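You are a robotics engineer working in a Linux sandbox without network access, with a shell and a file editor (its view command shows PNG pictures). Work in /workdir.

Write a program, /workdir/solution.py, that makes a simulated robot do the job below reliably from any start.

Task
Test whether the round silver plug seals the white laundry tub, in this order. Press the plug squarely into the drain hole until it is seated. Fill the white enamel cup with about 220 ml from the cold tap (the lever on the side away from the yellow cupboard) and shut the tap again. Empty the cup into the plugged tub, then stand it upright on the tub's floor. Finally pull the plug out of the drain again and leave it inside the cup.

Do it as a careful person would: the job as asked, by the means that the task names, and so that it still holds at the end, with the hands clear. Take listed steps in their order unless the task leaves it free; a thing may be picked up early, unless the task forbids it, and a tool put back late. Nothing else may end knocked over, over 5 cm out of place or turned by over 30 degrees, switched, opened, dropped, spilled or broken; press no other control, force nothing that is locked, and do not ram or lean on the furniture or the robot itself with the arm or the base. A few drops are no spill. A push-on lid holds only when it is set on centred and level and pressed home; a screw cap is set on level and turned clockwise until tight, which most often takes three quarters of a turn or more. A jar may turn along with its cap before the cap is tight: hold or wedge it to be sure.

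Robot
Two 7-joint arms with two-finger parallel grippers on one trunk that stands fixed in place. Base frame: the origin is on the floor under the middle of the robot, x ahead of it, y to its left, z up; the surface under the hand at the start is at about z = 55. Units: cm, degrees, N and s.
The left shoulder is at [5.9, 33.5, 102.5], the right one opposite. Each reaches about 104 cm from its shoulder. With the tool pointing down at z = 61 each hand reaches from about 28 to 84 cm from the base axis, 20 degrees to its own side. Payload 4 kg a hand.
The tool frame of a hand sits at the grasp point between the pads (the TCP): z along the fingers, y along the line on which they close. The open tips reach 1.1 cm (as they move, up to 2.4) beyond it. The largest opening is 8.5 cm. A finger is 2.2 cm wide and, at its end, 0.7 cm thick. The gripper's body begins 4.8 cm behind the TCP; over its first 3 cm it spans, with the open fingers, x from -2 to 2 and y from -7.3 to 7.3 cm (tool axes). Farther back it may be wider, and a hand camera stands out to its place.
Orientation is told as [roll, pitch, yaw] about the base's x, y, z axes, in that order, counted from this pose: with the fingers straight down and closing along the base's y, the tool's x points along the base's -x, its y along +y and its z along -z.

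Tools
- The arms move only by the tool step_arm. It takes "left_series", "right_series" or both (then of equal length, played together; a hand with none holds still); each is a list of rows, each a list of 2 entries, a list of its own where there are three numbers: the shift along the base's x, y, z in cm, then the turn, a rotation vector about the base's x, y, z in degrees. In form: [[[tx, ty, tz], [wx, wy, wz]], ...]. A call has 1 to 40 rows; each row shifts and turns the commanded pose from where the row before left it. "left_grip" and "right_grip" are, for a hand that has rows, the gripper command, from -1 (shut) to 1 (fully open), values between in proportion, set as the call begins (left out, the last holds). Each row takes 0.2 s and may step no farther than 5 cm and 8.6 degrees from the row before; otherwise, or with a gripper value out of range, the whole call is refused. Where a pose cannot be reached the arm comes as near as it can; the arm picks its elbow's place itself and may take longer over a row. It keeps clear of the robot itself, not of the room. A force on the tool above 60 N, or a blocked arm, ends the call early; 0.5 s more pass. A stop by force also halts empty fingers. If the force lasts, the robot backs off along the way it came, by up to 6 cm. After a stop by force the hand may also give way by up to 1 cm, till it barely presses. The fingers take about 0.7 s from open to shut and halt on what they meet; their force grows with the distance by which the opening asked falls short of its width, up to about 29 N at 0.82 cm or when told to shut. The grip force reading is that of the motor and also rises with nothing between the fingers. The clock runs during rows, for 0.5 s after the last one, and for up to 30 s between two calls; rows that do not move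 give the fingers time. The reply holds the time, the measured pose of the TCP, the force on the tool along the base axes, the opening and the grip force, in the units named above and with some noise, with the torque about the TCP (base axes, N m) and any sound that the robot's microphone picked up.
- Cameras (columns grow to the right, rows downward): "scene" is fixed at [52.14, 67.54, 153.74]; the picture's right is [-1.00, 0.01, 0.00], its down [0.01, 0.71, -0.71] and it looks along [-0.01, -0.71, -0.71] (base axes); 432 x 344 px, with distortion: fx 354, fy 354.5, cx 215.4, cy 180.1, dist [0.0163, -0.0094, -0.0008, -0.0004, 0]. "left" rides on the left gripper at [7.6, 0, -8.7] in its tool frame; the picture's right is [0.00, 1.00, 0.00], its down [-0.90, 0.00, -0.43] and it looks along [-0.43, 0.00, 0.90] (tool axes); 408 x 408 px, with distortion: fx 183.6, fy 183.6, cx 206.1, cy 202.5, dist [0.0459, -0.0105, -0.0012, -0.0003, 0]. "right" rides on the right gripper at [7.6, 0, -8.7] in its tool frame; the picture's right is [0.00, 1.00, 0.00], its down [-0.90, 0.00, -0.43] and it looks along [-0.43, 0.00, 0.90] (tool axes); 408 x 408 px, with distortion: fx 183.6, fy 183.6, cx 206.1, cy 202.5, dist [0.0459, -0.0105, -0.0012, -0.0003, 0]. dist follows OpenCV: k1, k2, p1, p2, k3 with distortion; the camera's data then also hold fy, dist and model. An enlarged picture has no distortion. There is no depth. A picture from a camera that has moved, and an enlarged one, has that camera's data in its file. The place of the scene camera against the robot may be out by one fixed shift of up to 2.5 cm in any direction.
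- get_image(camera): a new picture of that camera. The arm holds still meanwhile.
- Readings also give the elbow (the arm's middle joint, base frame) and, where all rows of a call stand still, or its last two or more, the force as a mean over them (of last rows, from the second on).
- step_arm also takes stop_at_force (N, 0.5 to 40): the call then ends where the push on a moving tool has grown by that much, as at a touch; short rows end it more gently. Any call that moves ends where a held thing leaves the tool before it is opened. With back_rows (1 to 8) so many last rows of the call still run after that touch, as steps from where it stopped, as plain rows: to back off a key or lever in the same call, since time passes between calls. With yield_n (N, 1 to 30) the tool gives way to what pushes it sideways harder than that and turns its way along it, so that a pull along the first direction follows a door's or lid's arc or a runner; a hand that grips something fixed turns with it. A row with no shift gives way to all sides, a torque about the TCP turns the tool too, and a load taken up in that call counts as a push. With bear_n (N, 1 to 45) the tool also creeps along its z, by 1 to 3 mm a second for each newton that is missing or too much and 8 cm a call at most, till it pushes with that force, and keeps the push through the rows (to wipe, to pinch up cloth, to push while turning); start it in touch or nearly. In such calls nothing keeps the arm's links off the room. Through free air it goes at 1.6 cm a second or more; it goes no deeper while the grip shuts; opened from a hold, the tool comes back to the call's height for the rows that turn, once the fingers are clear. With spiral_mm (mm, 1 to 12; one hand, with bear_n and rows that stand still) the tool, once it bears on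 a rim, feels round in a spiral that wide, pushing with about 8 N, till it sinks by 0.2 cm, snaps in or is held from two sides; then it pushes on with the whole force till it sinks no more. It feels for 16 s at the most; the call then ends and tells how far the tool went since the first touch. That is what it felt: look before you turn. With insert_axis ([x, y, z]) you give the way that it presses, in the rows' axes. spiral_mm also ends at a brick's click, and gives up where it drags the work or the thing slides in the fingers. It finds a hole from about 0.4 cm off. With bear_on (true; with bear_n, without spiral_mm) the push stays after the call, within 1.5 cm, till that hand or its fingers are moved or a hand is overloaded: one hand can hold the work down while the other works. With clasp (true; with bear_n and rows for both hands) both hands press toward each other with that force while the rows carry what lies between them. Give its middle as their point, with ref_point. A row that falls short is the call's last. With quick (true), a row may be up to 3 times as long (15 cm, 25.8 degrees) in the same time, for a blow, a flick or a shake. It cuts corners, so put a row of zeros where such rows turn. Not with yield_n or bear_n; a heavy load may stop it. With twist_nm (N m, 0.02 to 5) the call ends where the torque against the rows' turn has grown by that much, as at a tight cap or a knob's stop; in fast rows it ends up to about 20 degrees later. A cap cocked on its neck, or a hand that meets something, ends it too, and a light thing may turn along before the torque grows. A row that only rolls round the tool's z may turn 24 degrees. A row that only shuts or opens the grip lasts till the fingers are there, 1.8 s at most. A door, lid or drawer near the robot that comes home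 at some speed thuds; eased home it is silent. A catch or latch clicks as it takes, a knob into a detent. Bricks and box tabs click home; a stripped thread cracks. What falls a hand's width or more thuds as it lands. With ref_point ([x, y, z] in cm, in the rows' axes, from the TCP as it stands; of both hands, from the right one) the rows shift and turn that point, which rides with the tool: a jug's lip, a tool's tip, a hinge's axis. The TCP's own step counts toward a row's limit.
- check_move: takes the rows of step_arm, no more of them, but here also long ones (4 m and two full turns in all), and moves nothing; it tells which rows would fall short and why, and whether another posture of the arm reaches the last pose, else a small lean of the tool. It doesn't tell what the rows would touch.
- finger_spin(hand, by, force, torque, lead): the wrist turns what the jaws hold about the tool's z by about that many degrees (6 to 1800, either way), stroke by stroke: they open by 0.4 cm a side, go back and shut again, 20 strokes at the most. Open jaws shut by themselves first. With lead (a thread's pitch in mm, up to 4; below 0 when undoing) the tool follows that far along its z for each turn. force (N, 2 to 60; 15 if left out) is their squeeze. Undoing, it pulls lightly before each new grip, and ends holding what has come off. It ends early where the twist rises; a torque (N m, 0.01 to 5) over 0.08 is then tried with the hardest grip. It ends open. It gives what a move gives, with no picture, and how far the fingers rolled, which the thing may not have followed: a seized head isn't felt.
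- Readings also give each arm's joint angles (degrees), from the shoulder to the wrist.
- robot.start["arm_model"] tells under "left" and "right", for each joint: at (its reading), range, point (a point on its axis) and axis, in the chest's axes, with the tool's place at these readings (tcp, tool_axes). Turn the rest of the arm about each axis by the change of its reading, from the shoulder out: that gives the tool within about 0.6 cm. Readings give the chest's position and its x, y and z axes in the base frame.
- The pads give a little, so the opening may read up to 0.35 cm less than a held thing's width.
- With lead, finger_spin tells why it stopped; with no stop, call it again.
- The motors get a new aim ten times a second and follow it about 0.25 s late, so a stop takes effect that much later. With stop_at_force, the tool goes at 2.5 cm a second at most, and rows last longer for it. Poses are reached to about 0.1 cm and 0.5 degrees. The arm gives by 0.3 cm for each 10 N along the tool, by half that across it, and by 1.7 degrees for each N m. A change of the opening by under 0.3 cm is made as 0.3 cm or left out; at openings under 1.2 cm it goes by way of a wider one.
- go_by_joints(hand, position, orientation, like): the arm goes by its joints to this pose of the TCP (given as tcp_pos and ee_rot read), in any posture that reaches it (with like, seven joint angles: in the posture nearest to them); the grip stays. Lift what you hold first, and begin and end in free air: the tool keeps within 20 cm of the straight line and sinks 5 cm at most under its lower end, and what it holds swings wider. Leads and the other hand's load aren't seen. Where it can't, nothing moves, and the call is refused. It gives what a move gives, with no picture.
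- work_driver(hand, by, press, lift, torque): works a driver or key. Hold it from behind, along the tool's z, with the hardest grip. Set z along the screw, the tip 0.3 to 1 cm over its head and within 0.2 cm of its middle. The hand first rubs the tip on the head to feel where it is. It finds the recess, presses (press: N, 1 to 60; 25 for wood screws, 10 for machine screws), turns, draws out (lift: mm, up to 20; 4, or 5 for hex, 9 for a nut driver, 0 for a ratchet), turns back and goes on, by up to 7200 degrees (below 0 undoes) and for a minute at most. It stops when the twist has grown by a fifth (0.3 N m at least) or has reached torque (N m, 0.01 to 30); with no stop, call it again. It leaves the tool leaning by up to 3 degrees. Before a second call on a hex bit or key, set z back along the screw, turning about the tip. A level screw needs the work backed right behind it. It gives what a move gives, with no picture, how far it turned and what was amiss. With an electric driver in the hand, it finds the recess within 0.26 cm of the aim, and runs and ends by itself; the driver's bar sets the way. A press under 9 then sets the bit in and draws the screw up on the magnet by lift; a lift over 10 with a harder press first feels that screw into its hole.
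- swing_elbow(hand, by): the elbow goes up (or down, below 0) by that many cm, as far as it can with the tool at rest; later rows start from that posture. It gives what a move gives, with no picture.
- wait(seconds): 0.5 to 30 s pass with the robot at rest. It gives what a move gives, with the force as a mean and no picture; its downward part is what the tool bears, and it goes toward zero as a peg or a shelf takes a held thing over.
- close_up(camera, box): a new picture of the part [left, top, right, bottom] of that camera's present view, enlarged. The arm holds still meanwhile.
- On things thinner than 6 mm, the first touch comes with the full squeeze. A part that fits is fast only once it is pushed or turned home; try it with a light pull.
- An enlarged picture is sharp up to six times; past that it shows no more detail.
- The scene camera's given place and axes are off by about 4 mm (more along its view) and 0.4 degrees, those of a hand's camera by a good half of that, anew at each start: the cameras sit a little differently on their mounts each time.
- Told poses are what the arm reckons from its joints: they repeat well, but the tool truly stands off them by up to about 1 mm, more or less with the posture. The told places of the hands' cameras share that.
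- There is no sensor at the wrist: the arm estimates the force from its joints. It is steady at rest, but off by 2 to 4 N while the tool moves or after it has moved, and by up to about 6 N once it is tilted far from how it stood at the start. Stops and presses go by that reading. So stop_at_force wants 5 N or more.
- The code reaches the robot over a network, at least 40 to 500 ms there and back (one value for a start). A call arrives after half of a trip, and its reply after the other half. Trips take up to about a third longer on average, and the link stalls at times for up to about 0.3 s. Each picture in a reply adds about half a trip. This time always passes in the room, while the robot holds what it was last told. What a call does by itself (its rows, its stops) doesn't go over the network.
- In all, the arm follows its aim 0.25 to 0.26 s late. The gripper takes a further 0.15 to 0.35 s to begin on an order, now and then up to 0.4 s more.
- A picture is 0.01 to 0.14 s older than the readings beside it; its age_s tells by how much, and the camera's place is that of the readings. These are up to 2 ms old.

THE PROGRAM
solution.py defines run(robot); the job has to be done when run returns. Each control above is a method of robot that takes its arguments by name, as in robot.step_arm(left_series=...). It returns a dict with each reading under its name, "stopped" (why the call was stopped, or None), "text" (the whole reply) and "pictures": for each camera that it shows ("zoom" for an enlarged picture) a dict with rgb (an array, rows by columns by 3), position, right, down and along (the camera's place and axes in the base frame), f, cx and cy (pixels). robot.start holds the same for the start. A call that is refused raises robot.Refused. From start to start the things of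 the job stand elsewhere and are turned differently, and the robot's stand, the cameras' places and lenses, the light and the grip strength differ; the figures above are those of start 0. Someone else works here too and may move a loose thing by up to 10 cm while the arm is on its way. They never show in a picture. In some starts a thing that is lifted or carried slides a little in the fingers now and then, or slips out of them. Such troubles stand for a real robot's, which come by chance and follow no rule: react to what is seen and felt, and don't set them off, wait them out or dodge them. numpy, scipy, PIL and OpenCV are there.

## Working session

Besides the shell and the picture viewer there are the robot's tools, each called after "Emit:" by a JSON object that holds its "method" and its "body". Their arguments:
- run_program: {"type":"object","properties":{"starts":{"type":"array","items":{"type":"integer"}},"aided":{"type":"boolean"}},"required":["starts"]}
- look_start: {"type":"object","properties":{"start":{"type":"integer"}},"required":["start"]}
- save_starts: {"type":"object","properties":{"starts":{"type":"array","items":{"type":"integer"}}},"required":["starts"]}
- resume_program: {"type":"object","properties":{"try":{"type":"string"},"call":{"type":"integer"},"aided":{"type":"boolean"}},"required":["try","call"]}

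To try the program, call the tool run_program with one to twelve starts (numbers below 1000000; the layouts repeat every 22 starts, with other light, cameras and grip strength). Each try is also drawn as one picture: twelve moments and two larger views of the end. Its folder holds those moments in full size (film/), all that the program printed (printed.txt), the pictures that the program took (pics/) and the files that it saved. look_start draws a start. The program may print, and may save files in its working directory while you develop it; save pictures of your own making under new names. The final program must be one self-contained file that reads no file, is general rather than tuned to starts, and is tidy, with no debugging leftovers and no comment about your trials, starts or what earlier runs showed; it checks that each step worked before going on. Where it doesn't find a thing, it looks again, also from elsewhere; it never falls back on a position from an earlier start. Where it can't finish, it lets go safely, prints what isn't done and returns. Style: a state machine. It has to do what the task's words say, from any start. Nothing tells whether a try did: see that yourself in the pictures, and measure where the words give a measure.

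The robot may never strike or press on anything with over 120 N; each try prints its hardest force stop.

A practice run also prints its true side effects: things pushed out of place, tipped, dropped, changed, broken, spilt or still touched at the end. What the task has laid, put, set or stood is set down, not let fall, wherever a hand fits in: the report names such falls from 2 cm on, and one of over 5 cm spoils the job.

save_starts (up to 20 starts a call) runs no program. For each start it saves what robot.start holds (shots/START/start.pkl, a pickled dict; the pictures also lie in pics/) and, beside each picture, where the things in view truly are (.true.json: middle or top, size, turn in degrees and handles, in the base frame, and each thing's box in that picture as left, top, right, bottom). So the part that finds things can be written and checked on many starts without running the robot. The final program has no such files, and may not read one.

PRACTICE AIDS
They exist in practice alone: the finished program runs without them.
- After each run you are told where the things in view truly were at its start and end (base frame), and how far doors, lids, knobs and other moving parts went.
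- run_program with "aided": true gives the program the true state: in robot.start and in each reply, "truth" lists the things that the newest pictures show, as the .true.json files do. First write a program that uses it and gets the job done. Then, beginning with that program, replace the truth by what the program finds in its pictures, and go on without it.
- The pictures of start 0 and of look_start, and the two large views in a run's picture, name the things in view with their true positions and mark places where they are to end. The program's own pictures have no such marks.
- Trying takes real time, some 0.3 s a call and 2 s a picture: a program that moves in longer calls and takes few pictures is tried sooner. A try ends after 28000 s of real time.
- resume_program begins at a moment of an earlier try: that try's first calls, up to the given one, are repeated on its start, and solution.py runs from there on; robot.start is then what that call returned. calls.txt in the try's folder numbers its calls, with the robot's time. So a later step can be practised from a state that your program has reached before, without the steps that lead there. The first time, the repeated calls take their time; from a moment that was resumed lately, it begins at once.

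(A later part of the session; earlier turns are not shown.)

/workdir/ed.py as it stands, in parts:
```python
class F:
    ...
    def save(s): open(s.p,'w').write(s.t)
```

Emit:
{"method": "run_program", "body": {"starts": [243,260,261,262,263,264,265,266,267,268,269,270]}}

```text
start 243: the program ran to its end; ended at 459 s after 201 calls; force stops 0; side effects: none; picture: runs/055_start243/film.png
truly, at the start (base frame, cm): plug middle [69.1, 25.5, 87.3], turned -122.0 degrees; laundry tub plug hole top [64.6, -6.2, 55.0], turned -45.0 degrees; mixing cup middle [76.8, -11.7, 59.0], turned 117.0 degrees; laundry tub middle [66.8, -3.9, 43.0], turned -45.0 degrees; laundry tub inside top [62.4, -8.3, 55.0], turned -45.0 degrees
truly, at the end (base frame, cm): plug middle [53.8, -1.1, 56.7], turned -124.0 degrees; laundry tub plug hole top [64.6, -6.2, 55.0], turned -45.0 degrees; mixing cup middle [52.5, -2.0, 59.0], turned -149.0 degrees; laundry tub middle [66.8, -3.9, 43.0], turned -45.0 degrees; laundry tub inside top [62.4, -8.3, 55.0], turned -45.0 degrees
truly, parts that move: tap spout turns from 0 (shut) to 60 (open) degrees: 0 at the start, 0 to 0 on the way, 0 at the end; cold tap turns from 0 (shut) to 85 (open) degrees: -0 at the start, -0 to 8.2 on the way, 0.1 at the end; hot tap turns from 0 (shut) to 85 (open) degrees: 0 at the start, 0 to 0 on the way, 0 at the end
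The cup holds about 221 ml.
Done: the plug lies in the cup, which stands upright in the tub.

start 260: the program ran to its end; ended at 754 s after 340 calls; force stops 0; side effects: none; picture: runs/055_start260/film.png
truly, at the start (base frame, cm): plug middle [85.7, 11.9, 87.3], turned -111.0 degrees; laundry tub plug hole top [61.3, 0.0, 55.0], turned -90.0 degrees; mixing cup middle [45.4, 4.7, 59.0], turned -121.0 degrees; laundry tub middle [64.4, 0.0, 43.0], turned -90.0 degrees; laundry tub inside top [58.3, 0.0, 55.0], turned -90.0 degrees
truly, at the end (base frame, cm): plug middle [53.1, -8.6, 56.7], turned 111.0 degrees; laundry tub plug hole top [61.3, 0.0, 55.0], turned -90.0 degrees; mixing cup middle [53.6, -7.1, 59.0], turned 71.0 degrees; laundry tub middle [64.4, 0.0, 43.0], turned -90.0 degrees; laundry tub inside top [58.3, 0.0, 55.0], turned -90.0 degrees
truly, parts that move: tap spout turns from 0 (shut) to 60 (open) degrees: 0 at the start, 0 to 0 on the way, 0 at the end; cold tap turns from 0 (shut) to 85 (open) degrees: -0 at the start, -0 to 7.9 on the way, 0 at the end; hot tap turns from 0 (shut) to 85 (open) degrees: 0 at the start, 0 to 0 on the way, 0 at the end
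Setback in place_plug: the left hand did not get through: stopped in row 7 (left hand): the held thing left the tool; the commanded pose is now the measured one.
Setback in place_plug: the plug had fallen over.
Setback in place_plug: the plug had fallen over.
The cup holds about 225 ml.
Done: the plug lies in the cup, which stands upright in the tub.

start 261: the program ran to its end; ended at 460 s after 194 calls; force stops 0; side effects: none; picture: runs/055_start261/film.png
truly, at the start (base frame, cm): plug middle [72.7, 23.1, 87.3], turned -40.0 degrees; laundry tub plug hole top [64.6, -6.2, 55.0], turned -45.0 degrees; mixing cup middle [65.2, -22.6, 59.0], turned -22.0 degrees; laundry tub middle [66.8, -3.9, 43.0], turned -45.0 degrees; laundry tub inside top [62.4, -8.3, 55.0], turned -45.0 degrees
truly, at the end (base frame, cm): plug middle [67.3, -19.1, 56.7], turned -40.0 degrees; laundry tub plug hole top [64.6, -6.2, 55.0], turned -45.0 degrees; mixing cup middle [68.8, -18.7, 59.0], turned 11.0 degrees; laundry tub middle [66.8, -3.9, 43.0], turned -45.0 degrees; laundry tub inside top [62.4, -8.3, 55.0], turned -45.0 degrees
truly, parts that move: tap spout turns from 0 (shut) to 60 (open) degrees: 0 at the start, 0 to 0 on the way, 0 at the end; cold tap turns from 0 (shut) to 85 (open) degrees: -0 at the start, -0 to 8.5 on the way, 0.1 at the end; hot tap turns from 0 (shut) to 85 (open) degrees: 0 at the start, 0 to 0 on the way, 0 at the end
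The cup holds about 216 ml.
Setback in stow_plug: the fingers missed the plug.
Done: the plug lies in the cup, which stands upright in the tub.

start 262: the program ran to its end; ended at 492 s after 218 calls; force stops 0; side effects: none; picture: runs/055_start262/film.png
truly, at the start (base frame, cm): plug middle [84.9, 2.3, 87.3], turned -66.0 degrees; laundry tub plug hole top [56.3, -5.0, 55.0], turned -90.0 degrees; mixing cup middle [52.4, -16.3, 59.0], turned 146.0 degrees; laundry tub middle [59.4, -5.0, 43.0], turned -90.0 degrees; laundry tub inside top [53.3, -5.0, 55.0], turned -90.0 degrees; tap spout middle [75.7, -5.0, 113.0], turned to 0.0 degrees (shut 0.0, open 60.0)
truly, at the end (base frame, cm): plug middle [63.3, -18.7, 56.7], turned 20.0 degrees; laundry tub plug hole top [56.3, -5.0, 55.0], turned -90.0 degrees; mixing cup middle [64.0, -20.0, 59.0], turned -61.0 degrees; laundry tub middle [59.4, -5.0, 43.0], turned -90.0 degrees; laundry tub inside top [53.3, -5.0, 55.0], turned -90.0 degrees
truly, parts that move: tap spout turns from 0 (shut) to 60 (open) degrees: 0 at the start, 0 to 0 on the way, 0 at the end; hot tap turns from 0 (shut) to 85 (open) degrees: 0 at the start, 0 to 0 on the way, 0 at the end; cold tap turns from 0 (shut) to 85 (open) degrees: -0 at the start, -0 to 8.1 on the way, 0 at the end
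Setback in place_cup: the cup is not where it was.
The cup holds about 221 ml.
Done: the plug lies in the cup, which stands upright in the tub.

start 263: the program ran to its end; ended at 495 s after 192 calls; force stops 0; side effects: none; picture: runs/055_start263/film.png
truly, at the start (base frame, cm): plug middle [37.6, 65.5, 87.3], turned -99.0 degrees; laundry tub plug hole top [55.0, 41.3, 55.0], turned 0.0 degrees; mixing cup middle [46.9, 38.6, 59.0], turned -76.0 degrees; laundry tub middle [55.0, 44.4, 43.0], turned 0.0 degrees; laundry tub inside top [55.0, 38.3, 55.0], turned 0.0 degrees; tap spout middle [55.0, 60.7, 113.0], turned to 0.0 degrees (shut 0.0, open 60.0); hot tap middle [48.7, 68.5, 93.1], turned to 0.0 degrees (shut 0.0, open 85.0)
truly, at the end (base frame, cm): plug middle [45.4, 48.1, 56.7], turned -90.0 degrees; laundry tub plug hole top [55.0, 41.3, 55.0], turned 0.0 degrees; mixing cup middle [44.4, 49.1, 59.0], turned 139.0 degrees; laundry tub middle [55.0, 44.4, 43.0], turned 0.0 degrees; laundry tub inside top [55.0, 38.3, 55.0], turned 0.0 degrees; tap spout middle [55.0, 60.7, 113.0], turned to 0.0 degrees (shut 0.0, open 60.0)
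truly, parts that move: tap spout turns from 0 (shut) to 60 (open) degrees: 0 at the start, 0 to 0 on the way, 0 at the end; hot tap turns from 0 (shut) to 85 (open) degrees: 0 at the start, 0 to 0 on the way, 0 at the end; cold tap turns from 0 (shut) to 85 (open) degrees: -0 at the start, -0 to 6.6 on the way, 0 at the end
The cup holds about 225 ml.
Done: the plug lies in the cup, which stands upright in the tub.

start 264: the program ran to its end; ended at 477 s after 189 calls; force stops 0; side effects: none; picture: runs/055_start264/film.png
truly, at the start (base frame, cm): plug middle [77.6, 10.1, 87.3], turned -138.0 degrees; laundry tub plug hole top [51.3, 0.0, 55.0], turned -90.0 degrees; mixing cup middle [58.4, -11.0, 59.0], turned -158.0 degrees; laundry tub middle [54.4, 0.0, 43.0], turned -90.0 degrees; laundry tub inside top [48.3, 0.0, 55.0], turned -90.0 degrees; tap spout middle [70.7, 0.0, 113.0], turned to 0.0 degrees (shut 0.0, open 60.0); hot tap middle [78.5, 6.4, 93.1], turned to 0.0 degrees (shut 0.0, open 85.0)
truly, at the end (base frame, cm): plug middle [64.1, 15.8, 56.7], turned -145.0 degrees; laundry tub plug hole top [51.3, 0.0, 55.0], turned -90.0 degrees; mixing cup middle [64.6, 14.3, 59.0], turned -76.0 degrees; laundry tub middle [54.4, 0.0, 43.0], turned -90.0 degrees; laundry tub inside top [48.3, 0.0, 55.0], turned -90.0 degrees
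truly, parts that move: tap spout turns from 0 (shut) to 60 (open) degrees: 0 at the start, 0 to 0 on the way, 0 at the end; hot tap turns from 0 (shut) to 85 (open) degrees: 0 at the start, 0 to 0 on the way, 0 at the end; cold tap turns from 0 (shut) to 85 (open) degrees: -0 at the start, -0 to 10.2 on the way, 0 at the end
The cup holds about 223 ml.
Setback in stow_plug: the cup is not where it was.
Done: the plug lies in the cup, which stands upright in the tub.

start 265: the program ran to its end; ended at 446 s after 203 calls; force stops 0; side effects: none; picture: runs/055_start265/film.png
truly, at the start (base frame, cm): plug middle [69.1, 25.5, 87.3], turned -122.0 degrees; laundry tub plug hole top [64.6, -6.2, 55.0], turned -45.0 degrees; mixing cup middle [76.8, -11.7, 59.0], turned 117.0 degrees; laundry tub middle [66.8, -3.9, 43.0], turned -45.0 degrees; laundry tub inside top [62.4, -8.3, 55.0], turned -45.0 degrees; tap spout middle [78.3, 7.6, 113.0], turned to 0.0 degrees (shut 0.0, open 60.0)
truly, at the end (base frame, cm): plug middle [54.2, 6.1, 56.7], turned -131.0 degrees; laundry tub plug hole top [64.6, -6.2, 55.0], turned -45.0 degrees; mixing cup middle [52.7, 6.0, 59.0], turned -175.0 degrees; laundry tub middle [66.8, -3.9, 43.0], turned -45.0 degrees; laundry tub inside top [62.4, -8.3, 55.0], turned -45.0 degrees
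truly, parts that move: tap spout turns from 0 (shut) to 60 (open) degrees: 0 at the start, 0 to 0 on the way, -0 at the end; cold tap turns from 0 (shut) to 85 (open) degrees: -0 at the start, -0 to 8.7 on the way, 0.1 at the end; hot tap turns from 0 (shut) to 85 (open) degrees: 0 at the start, 0 to 0 on the way, 0 at the end
Setback in press_plug: the knob of the plug was not felt at its height.
The cup holds about 218 ml.
Done: the plug lies in the cup, which stands upright in the tub.

start 266: the program ran to its end; ended at 494 s after 180 calls; force stops 0; side effects: none; picture: runs/055_start266/film.png
truly, at the start (base frame, cm): plug middle [70.1, 35.1, 87.3], turned -165.0 degrees; laundry tub plug hole top [64.6, 0.9, 55.0], turned -45.0 degrees; mixing cup middle [63.5, 9.5, 59.0], turned 30.0 degrees; laundry tub middle [66.8, 3.1, 43.0], turned -45.0 degrees; laundry tub inside top [62.4, -1.2, 55.0], turned -45.0 degrees
truly, at the end (base frame, cm): plug middle [63.7, 13.3, 56.7], turned 149.0 degrees; laundry tub plug hole top [64.6, 0.9, 55.0], turned -45.0 degrees; mixing cup middle [64.6, 14.3, 59.0], turned 41.0 degrees; laundry tub middle [66.8, 3.1, 43.0], turned -45.0 degrees; laundry tub inside top [62.4, -1.2, 55.0], turned -45.0 degrees
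truly, parts that move: tap spout turns from 0 (shut) to 60 (open) degrees: 0 at the start, 0 to 0 on the way, 0 at the end; hot tap turns from 0 (shut) to 85 (open) degrees: 0 at the start, 0 to 0 on the way, 0 at the end; cold tap turns from 0 (shut) to 85 (open) degrees: -0 at the start, -0 to 9.7 on the way, 0.1 at the end
The cup holds about 230 ml.
Done: the plug lies in the cup, which stands upright in the tub.

start 267: the program ran to its end; ended at 355 s after 157 calls; force stops 0; side effects: none; picture: runs/055_start267/film.png
truly, at the start (base frame, cm): plug middle [80.2, 12.9, 87.3], turned -152.0 degrees; laundry tub plug hole top [56.3, -5.0, 55.0], turned -90.0 degrees; mixing cup middle [68.0, -5.5, 59.0], turned -77.0 degrees; laundry tub middle [59.5, -5.0, 43.0], turned -90.0 degrees; laundry tub inside top [53.3, -5.0, 55.0], turned -90.0 degrees; tap spout middle [75.7, -5.0, 113.0], turned to 0.0 degrees (shut 0.0, open 60.0)
truly, at the end (base frame, cm): plug middle [52.6, 6.4, 56.7], turned -148.0 degrees; laundry tub plug hole top [56.3, -5.0, 55.0], turned -90.0 degrees; mixing cup middle [54.0, 6.2, 59.0], turned -11.0 degrees; laundry tub middle [59.5, -5.0, 43.0], turned -90.0 degrees; laundry tub inside top [53.3, -5.0, 55.0], turned -90.0 degrees
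truly, parts that move: tap spout turns from 0 (shut) to 60 (open) degrees: 0 at the start, 0 to 0 on the way, -0 at the end; cold tap turns from 0 (shut) to 85 (open) degrees: -0 at the start, -0 to 8.5 on the way, 0.1 at the end; hot tap turns from 0 (shut) to 85 (open) degrees: 0 at the start, 0 to 0 on the way, 0 at the end
The cup holds about 216 ml.
Done: the plug lies in the cup, which stands upright in the tub.

start 268: the program ran to its end; ended at 506 s after 178 calls; force stops 0; side effects: none; picture: runs/055_start268/film.png
truly, at the start (base frame, cm): plug middle [70.7, 23.3, 87.3], turned 75.0 degrees; laundry tub plug hole top [64.6, -6.2, 55.0], turned -45.0 degrees; mixing cup middle [74.1, -14.2, 59.0], turned -84.0 degrees; laundry tub middle [66.8, -3.9, 43.0], turned -45.0 degrees; laundry tub inside top [62.4, -8.3, 55.0], turned -45.0 degrees
truly, at the end (base frame, cm): plug middle [55.5, 2.7, 56.7], turned 69.0 degrees; laundry tub plug hole top [64.6, -6.2, 55.0], turned -45.0 degrees; mixing cup middle [56.7, 3.5, 59.0], turned 37.0 degrees; laundry tub middle [66.8, -3.9, 43.0], turned -45.0 degrees; laundry tub inside top [62.4, -8.3, 55.0], turned -45.0 degrees
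truly, parts that move: tap spout turns from 0 (shut) to 60 (open) degrees: 0 at the start, 0 to 0 on the way, 0 at the end; cold tap turns from 0 (shut) to 85 (open) degrees: -0 at the start, -0 to 9.2 on the way, 0.1 at the end; hot tap turns from 0 (shut) to 85 (open) degrees: 0 at the start, 0 to 0 on the way, 0 at the end
The cup holds about 221 ml.
Setback in empty_cup: the cup has slid toward the finger tips.
Done: the plug lies in the cup, which stands upright in the tub.

start 269: the program ran to its end; ended at 467 s after 165 calls; force stops 0; side effects: none; picture: runs/055_start269/film.png
truly, at the start (base frame, cm): plug middle [80.4, 16.3, 87.3], turned 75.0 degrees; laundry tub plug hole top [51.3, 0.0, 55.0], turned -90.0 degrees; mixing cup middle [33.4, -17.9, 59.0], turned 81.0 degrees; laundry tub middle [54.4, 0.0, 43.0], turned -90.0 degrees; laundry tub inside top [48.3, 0.0, 55.0], turned -90.0 degrees; tap spout middle [70.7, 0.0, 113.0], turned to 0.0 degrees (shut 0.0, open 60.0)
truly, at the end (base frame, cm): plug middle [43.1, 10.5, 56.7], turned 75.0 degrees; laundry tub plug hole top [51.3, 0.0, 55.0], turned -90.0 degrees; mixing cup middle [42.6, 11.8, 59.0], turned 117.0 degrees; laundry tub middle [54.4, 0.0, 43.0], turned -90.0 degrees; laundry tub inside top [48.3, 0.0, 55.0], turned -90.0 degrees
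truly, parts that move: tap spout turns from 0 (shut) to 60 (open) degrees: 0 at the start, 0 to 0 on the way, 0 at the end; cold tap turns from 0 (shut) to 85 (open) degrees: -0 at the start, -0 to 7.3 on the way, 0 at the end; hot tap turns from 0 (shut) to 85 (open) degrees: 0 at the start, 0 to 0 on the way, 0 at the end
The cup holds about 223 ml.
Done: the plug lies in the cup, which stands upright in the tub.

start 270: the program ran to its end; ended at 373 s after 157 calls; force stops 0; side effects: none; picture: runs/055_start270/film.png
truly, at the start (base frame, cm): plug middle [78.0, 19.0, 87.3], turned 169.0 degrees; laundry tub plug hole top [64.6, -6.2, 55.0], turned -45.0 degrees; mixing cup middle [49.5, -14.1, 59.0], turned 145.0 degrees; laundry tub middle [66.8, -3.9, 43.0], turned -45.0 degrees; laundry tub inside top [62.4, -8.3, 55.0], turned -45.0 degrees
truly, at the end (base frame, cm): plug middle [55.3, 5.4, 56.7], turned 148.0 degrees; laundry tub plug hole top [64.6, -6.2, 55.0], turned -45.0 degrees; mixing cup middle [54.5, 6.8, 59.0], turned 126.0 degrees; laundry tub middle [66.8, -3.9, 43.0], turned -45.0 degrees; laundry tub inside top [62.4, -8.3, 55.0], turned -45.0 degrees
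truly, parts that move: tap spout turns from 0 (shut) to 60 (open) degrees: 0 at the start, 0 to 0 on the way, -0 at the end; cold tap turns from 0 (shut) to 85 (open) degrees: -0 at the start, -0 to 9.7 on the way, 0.1 at the end; hot tap turns from 0 (shut) to 85 (open) degrees: 0 at the start, 0 to 0 on the way, 0 at the end; bucket handle turns from 93 (shut) to -93 (open) degrees: 93 at the start, 93 to 93 on the way, 93 at the end
The cup holds about 221 ml.
Done: the plug lies in the cup, which stands upright in the tub.
```

```bash
cd /workdir && cmp solution.py solution_v9.py && echo same && ls runs/055_start260 && ls runs/055_start260/film | head -20 && for s in 243 260 261 262 263 264 265 266 267 268 269 270; do echo "== $s"; cat runs/055_start$s/printed.txt; done
```

```text
same
calls.txt
film
film.png
pics
printed.txt
solution.py
00_0s.png
01_26s.png
02_64s.png
03_93s.png
04_121s.png
05_173s.png
06_219s.png
07_312s.png
08_392s.png
09_489s.png
10_685s.png
11_754s.png
== 243
The cup holds about 221 ml.
Done: the plug lies in the cup, which stands upright in the tub.
== 260
Setback in place_plug: the left hand did not get through: stopped in row 7 (left hand): the held thing left the tool; the commanded pose is now the measured one.
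Setback in place_plug: the plug had fallen over.
Setback in place_plug: the plug had fallen over.
The cup holds about 225 ml.
Done: the plug lies in the cup, which stands upright in the tub.
== 261
The cup holds about 216 ml.
Setback in stow_plug: the fingers missed the plug.
Done: the plug lies in the cup, which stands upright in the tub.
== 262
Setback in place_cup: the cup is not where it was.
The cup holds about 221 ml.
Done: the plug lies in the cup, which stands upright in the tub.
== 263
The cup holds about 225 ml.
Done: the plug lies in the cup, which stands upright in the tub.
== 264
The cup holds about 223 ml.
Setback in stow_plug: the cup is not where it was.
Done: the plug lies in the cup, which stands upright in the tub.
== 265
Setback in press_plug: the knob of the plug was not felt at its height.
The cup holds about 218 ml.
Done: the plug lies in the cup, which stands upright in the tub.
== 266
The cup holds about 230 ml.
Done: the plug lies in the cup, which stands upright in the tub.
== 267
The cup holds about 216 ml.
Done: the plug lies in the cup, which stands upright in the tub.
== 268
The cup holds about 221 ml.
Setback in empty_cup: the cup has slid toward the finger tips.
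Done: the plug lies in the cup, which stands upright in the tub.
== 269
The cup holds about 223 ml.
Done: the plug lies in the cup, which stands upright in the tub.
== 270
The cup holds about 221 ml.
Done: the plug lies in the cup, which stands upright in the tub.
```

View /workdir/runs/055_start260/film.png

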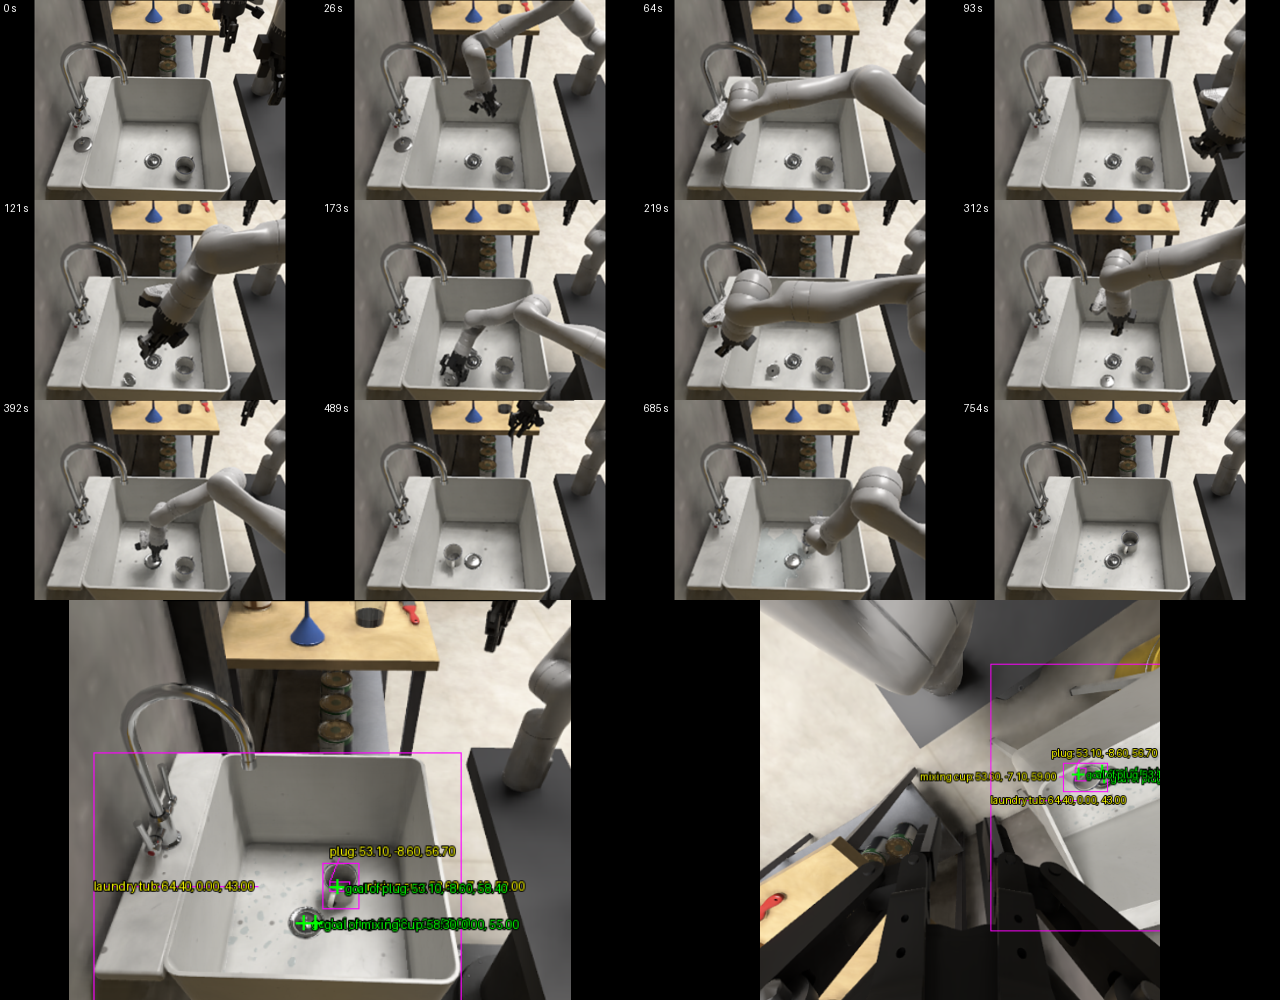

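```bash
cd /workdir && cat h12.py; cat last.py; python3 - <<'E'
from PIL import Image, ImageDraw
import glob
S=[243]+list(range(260,271))
W=Image.new('RGB',(432*4,344*3))
for i,s in enumerate(S):
    f=sorted(glob.glob(f'runs/055_start{s}/film/*.png'))[-1]
    im=Image.open(f).convert('RGB')
    if i==0: print(im.size)
    im=im.resize((432,344)); ImageDraw.Draw(im).text((5,5),str(s),fill=(255,255,0))
    W.paste(im,(432*(i%4),344*(i//4)))
W.save('v/ends055.png')
E
```

```text
import glob,cv2,numpy as np,sys
rows=[]
for run in sys.argv[1:]:
    fs=sorted(glob.glob('runs/%s/pics/*_zoom.png'%run))[-8:]; row=[]
    for f in fs:
        im=cv2.resize(cv2.imread(f),(190,190),interpolation=cv2.INTER_AREA); cv2.putText(im,run[-3:]+' '+f[-12:-9],(3,14),0,.5,(0,0,255),1); row.append(im)
    rows.append(np.hstack(row))
cv2.imwrite('v/a.png',np.vstack(rows))
import sys,glob,cv2,numpy as np
run,a,b=sys.argv[1],int(sys.argv[2]),int(sys.argv[3]) if len(sys.argv)>3 else None
ims=[]
for f in sorted(glob.glob('runs/%s/pics/*_zoom.png'%run))[a:b]:
    im=cv2.resize(cv2.imread(f),(300,300),interpolation=cv2.INTER_AREA); cv2.putText(im,f[-12:-9],(5,20),0,.7,(0,255,0),2); ims.append(im)
while len(ims)%5: ims.append(ims[0]*0)
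cv2.imwrite('v/a.png',np.vstack([np.hstack(ims[i:i+5]) for i in range(0,len(ims),5)]))
(640, 400)
```

```bash
cd /workdir && for s in 261 265 268; do echo "== $s"; wc -l runs/055_start$s/calls.txt; ls runs/055_start$s/pics | grep png | tr '\n' ' '; echo; done; sed -n 1,5p runs/055_start265/calls.txt | cut -c1-250
```

```text
== 261
194 runs/055_start261/calls.txt
000_left.png 000_right.png 000_scene.png 008_zoom.png 009_zoom.png 010_zoom.png 014_zoom.png 015_zoom.png 020_zoom.png 021_zoom.png 032_zoom.png 043_zoom.png 051_zoom.png 064_zoom.png 079_zoom.png 086_zoom.png 100_zoom.png 112_zoom.png 114_zoom.png 118_zoom.png 120_zoom.png 123_zoom.png 125_zoom.png 128_zoom.png 130_zoom.png 132_zoom.png 136_zoom.png 138_zoom.png 147_zoom.png 155_zoom.png 174_zoom.png 178_zoom.png 180_zoom.png 184_zoom.png 193_zoom.png 194_zoom.png 195_zoom.png 200_zoom.png 208_zoom.png 215_zoom.png 217_zoom.png 223_zoom.png 228_zoom.png 
== 265
203 runs/055_start265/calls.txt
000_left.png 000_right.png 000_scene.png 008_zoom.png 009_zoom.png 010_zoom.png 014_zoom.png 015_zoom.png 020_zoom.png 021_zoom.png 032_zoom.png 043_zoom.png 058_zoom.png 071_zoom.png 080_zoom.png 081_zoom.png 085_zoom.png 095_zoom.png 108_zoom.png 111_zoom.png 125_zoom.png 130_zoom.png 143_zoom.png 155_zoom.png 157_zoom.png 161_zoom.png 163_zoom.png 166_zoom.png 168_zoom.png 171_zoom.png 173_zoom.png 175_zoom.png 178_zoom.png 181_zoom.png 190_zoom.png 195_zoom.png 214_zoom.png 219_zoom.png 222_zoom.png 226_zoom.png 232_zoom.png 237_zoom.png 
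== 268
178 runs/055_start268/calls.txt
000_left.png 000_right.png 000_scene.png 008_zoom.png 009_zoom.png 011_zoom.png 016_zoom.png 017_zoom.png 021_zoom.png 022_zoom.png 035_zoom.png 046_zoom.png 061_zoom.png 074_zoom.png 089_zoom.png 093_zoom.png 107_zoom.png 119_zoom.png 121_zoom.png 125_zoom.png 127_zoom.png 130_zoom.png 132_zoom.png 135_zoom.png 137_zoom.png 140_zoom.png 143_zoom.png 152_zoom.png 157_zoom.png 169_zoom.png 170_zoom.png 172_zoom.png 177_zoom.png 195_zoom.png 199_zoom.png 202_zoom.png 206_zoom.png 212_zoom.png 217_zoom.png 
1 7.0 s go_by_joints
2 10.0 s go_by_joints
3 12.4 s step_arm
4 14.0 s go_by_joints
5 15.6 s go_by_joints
```

View /workdir/v/ends055.png

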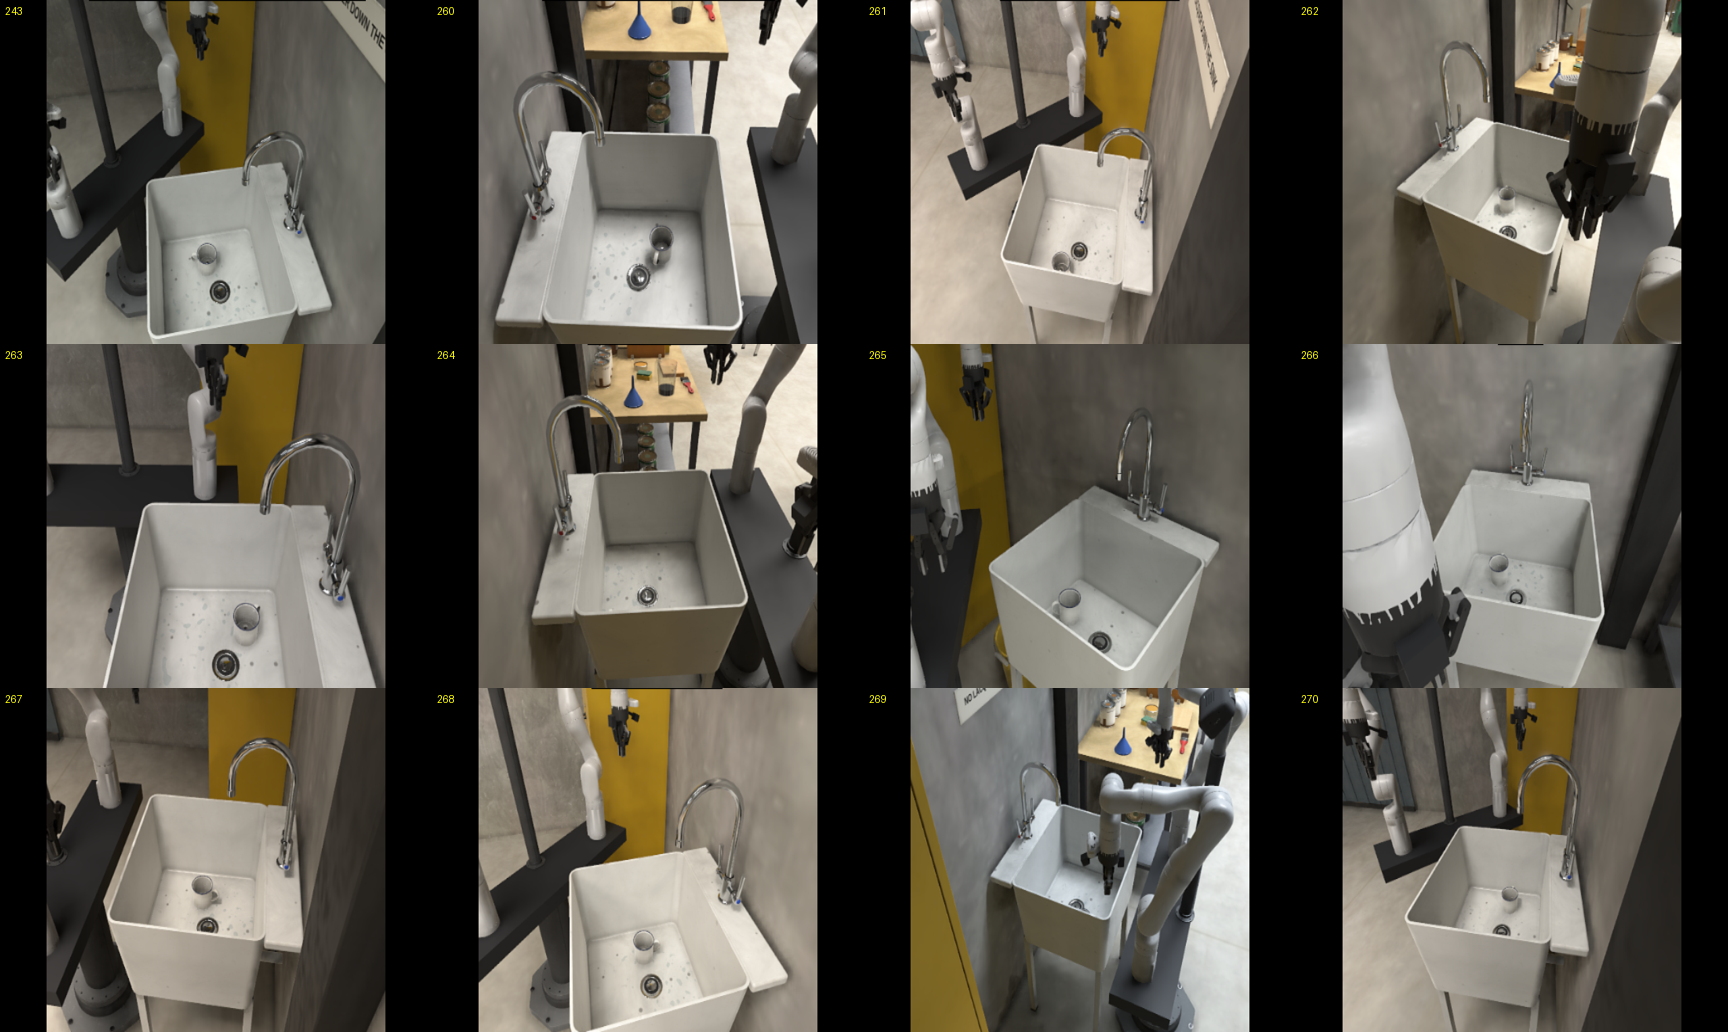

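```bash
cd /workdir && python3 h12.py $(for s in 243 260 261 262 263 264; do echo 055_start$s; done) && cp v/a.png v/a1.png && python3 h12.py $(for s in 265 266 267 268 269 270; do echo 055_start$s; done) && cp v/a.png v/a2.png && python3 last.py 055_start265 6 21 && cp v/a.png v/a3.png && python3 last.py 055_start261 -15 100 && cp v/a.png v/a4.png
```

```text
(no output)
```

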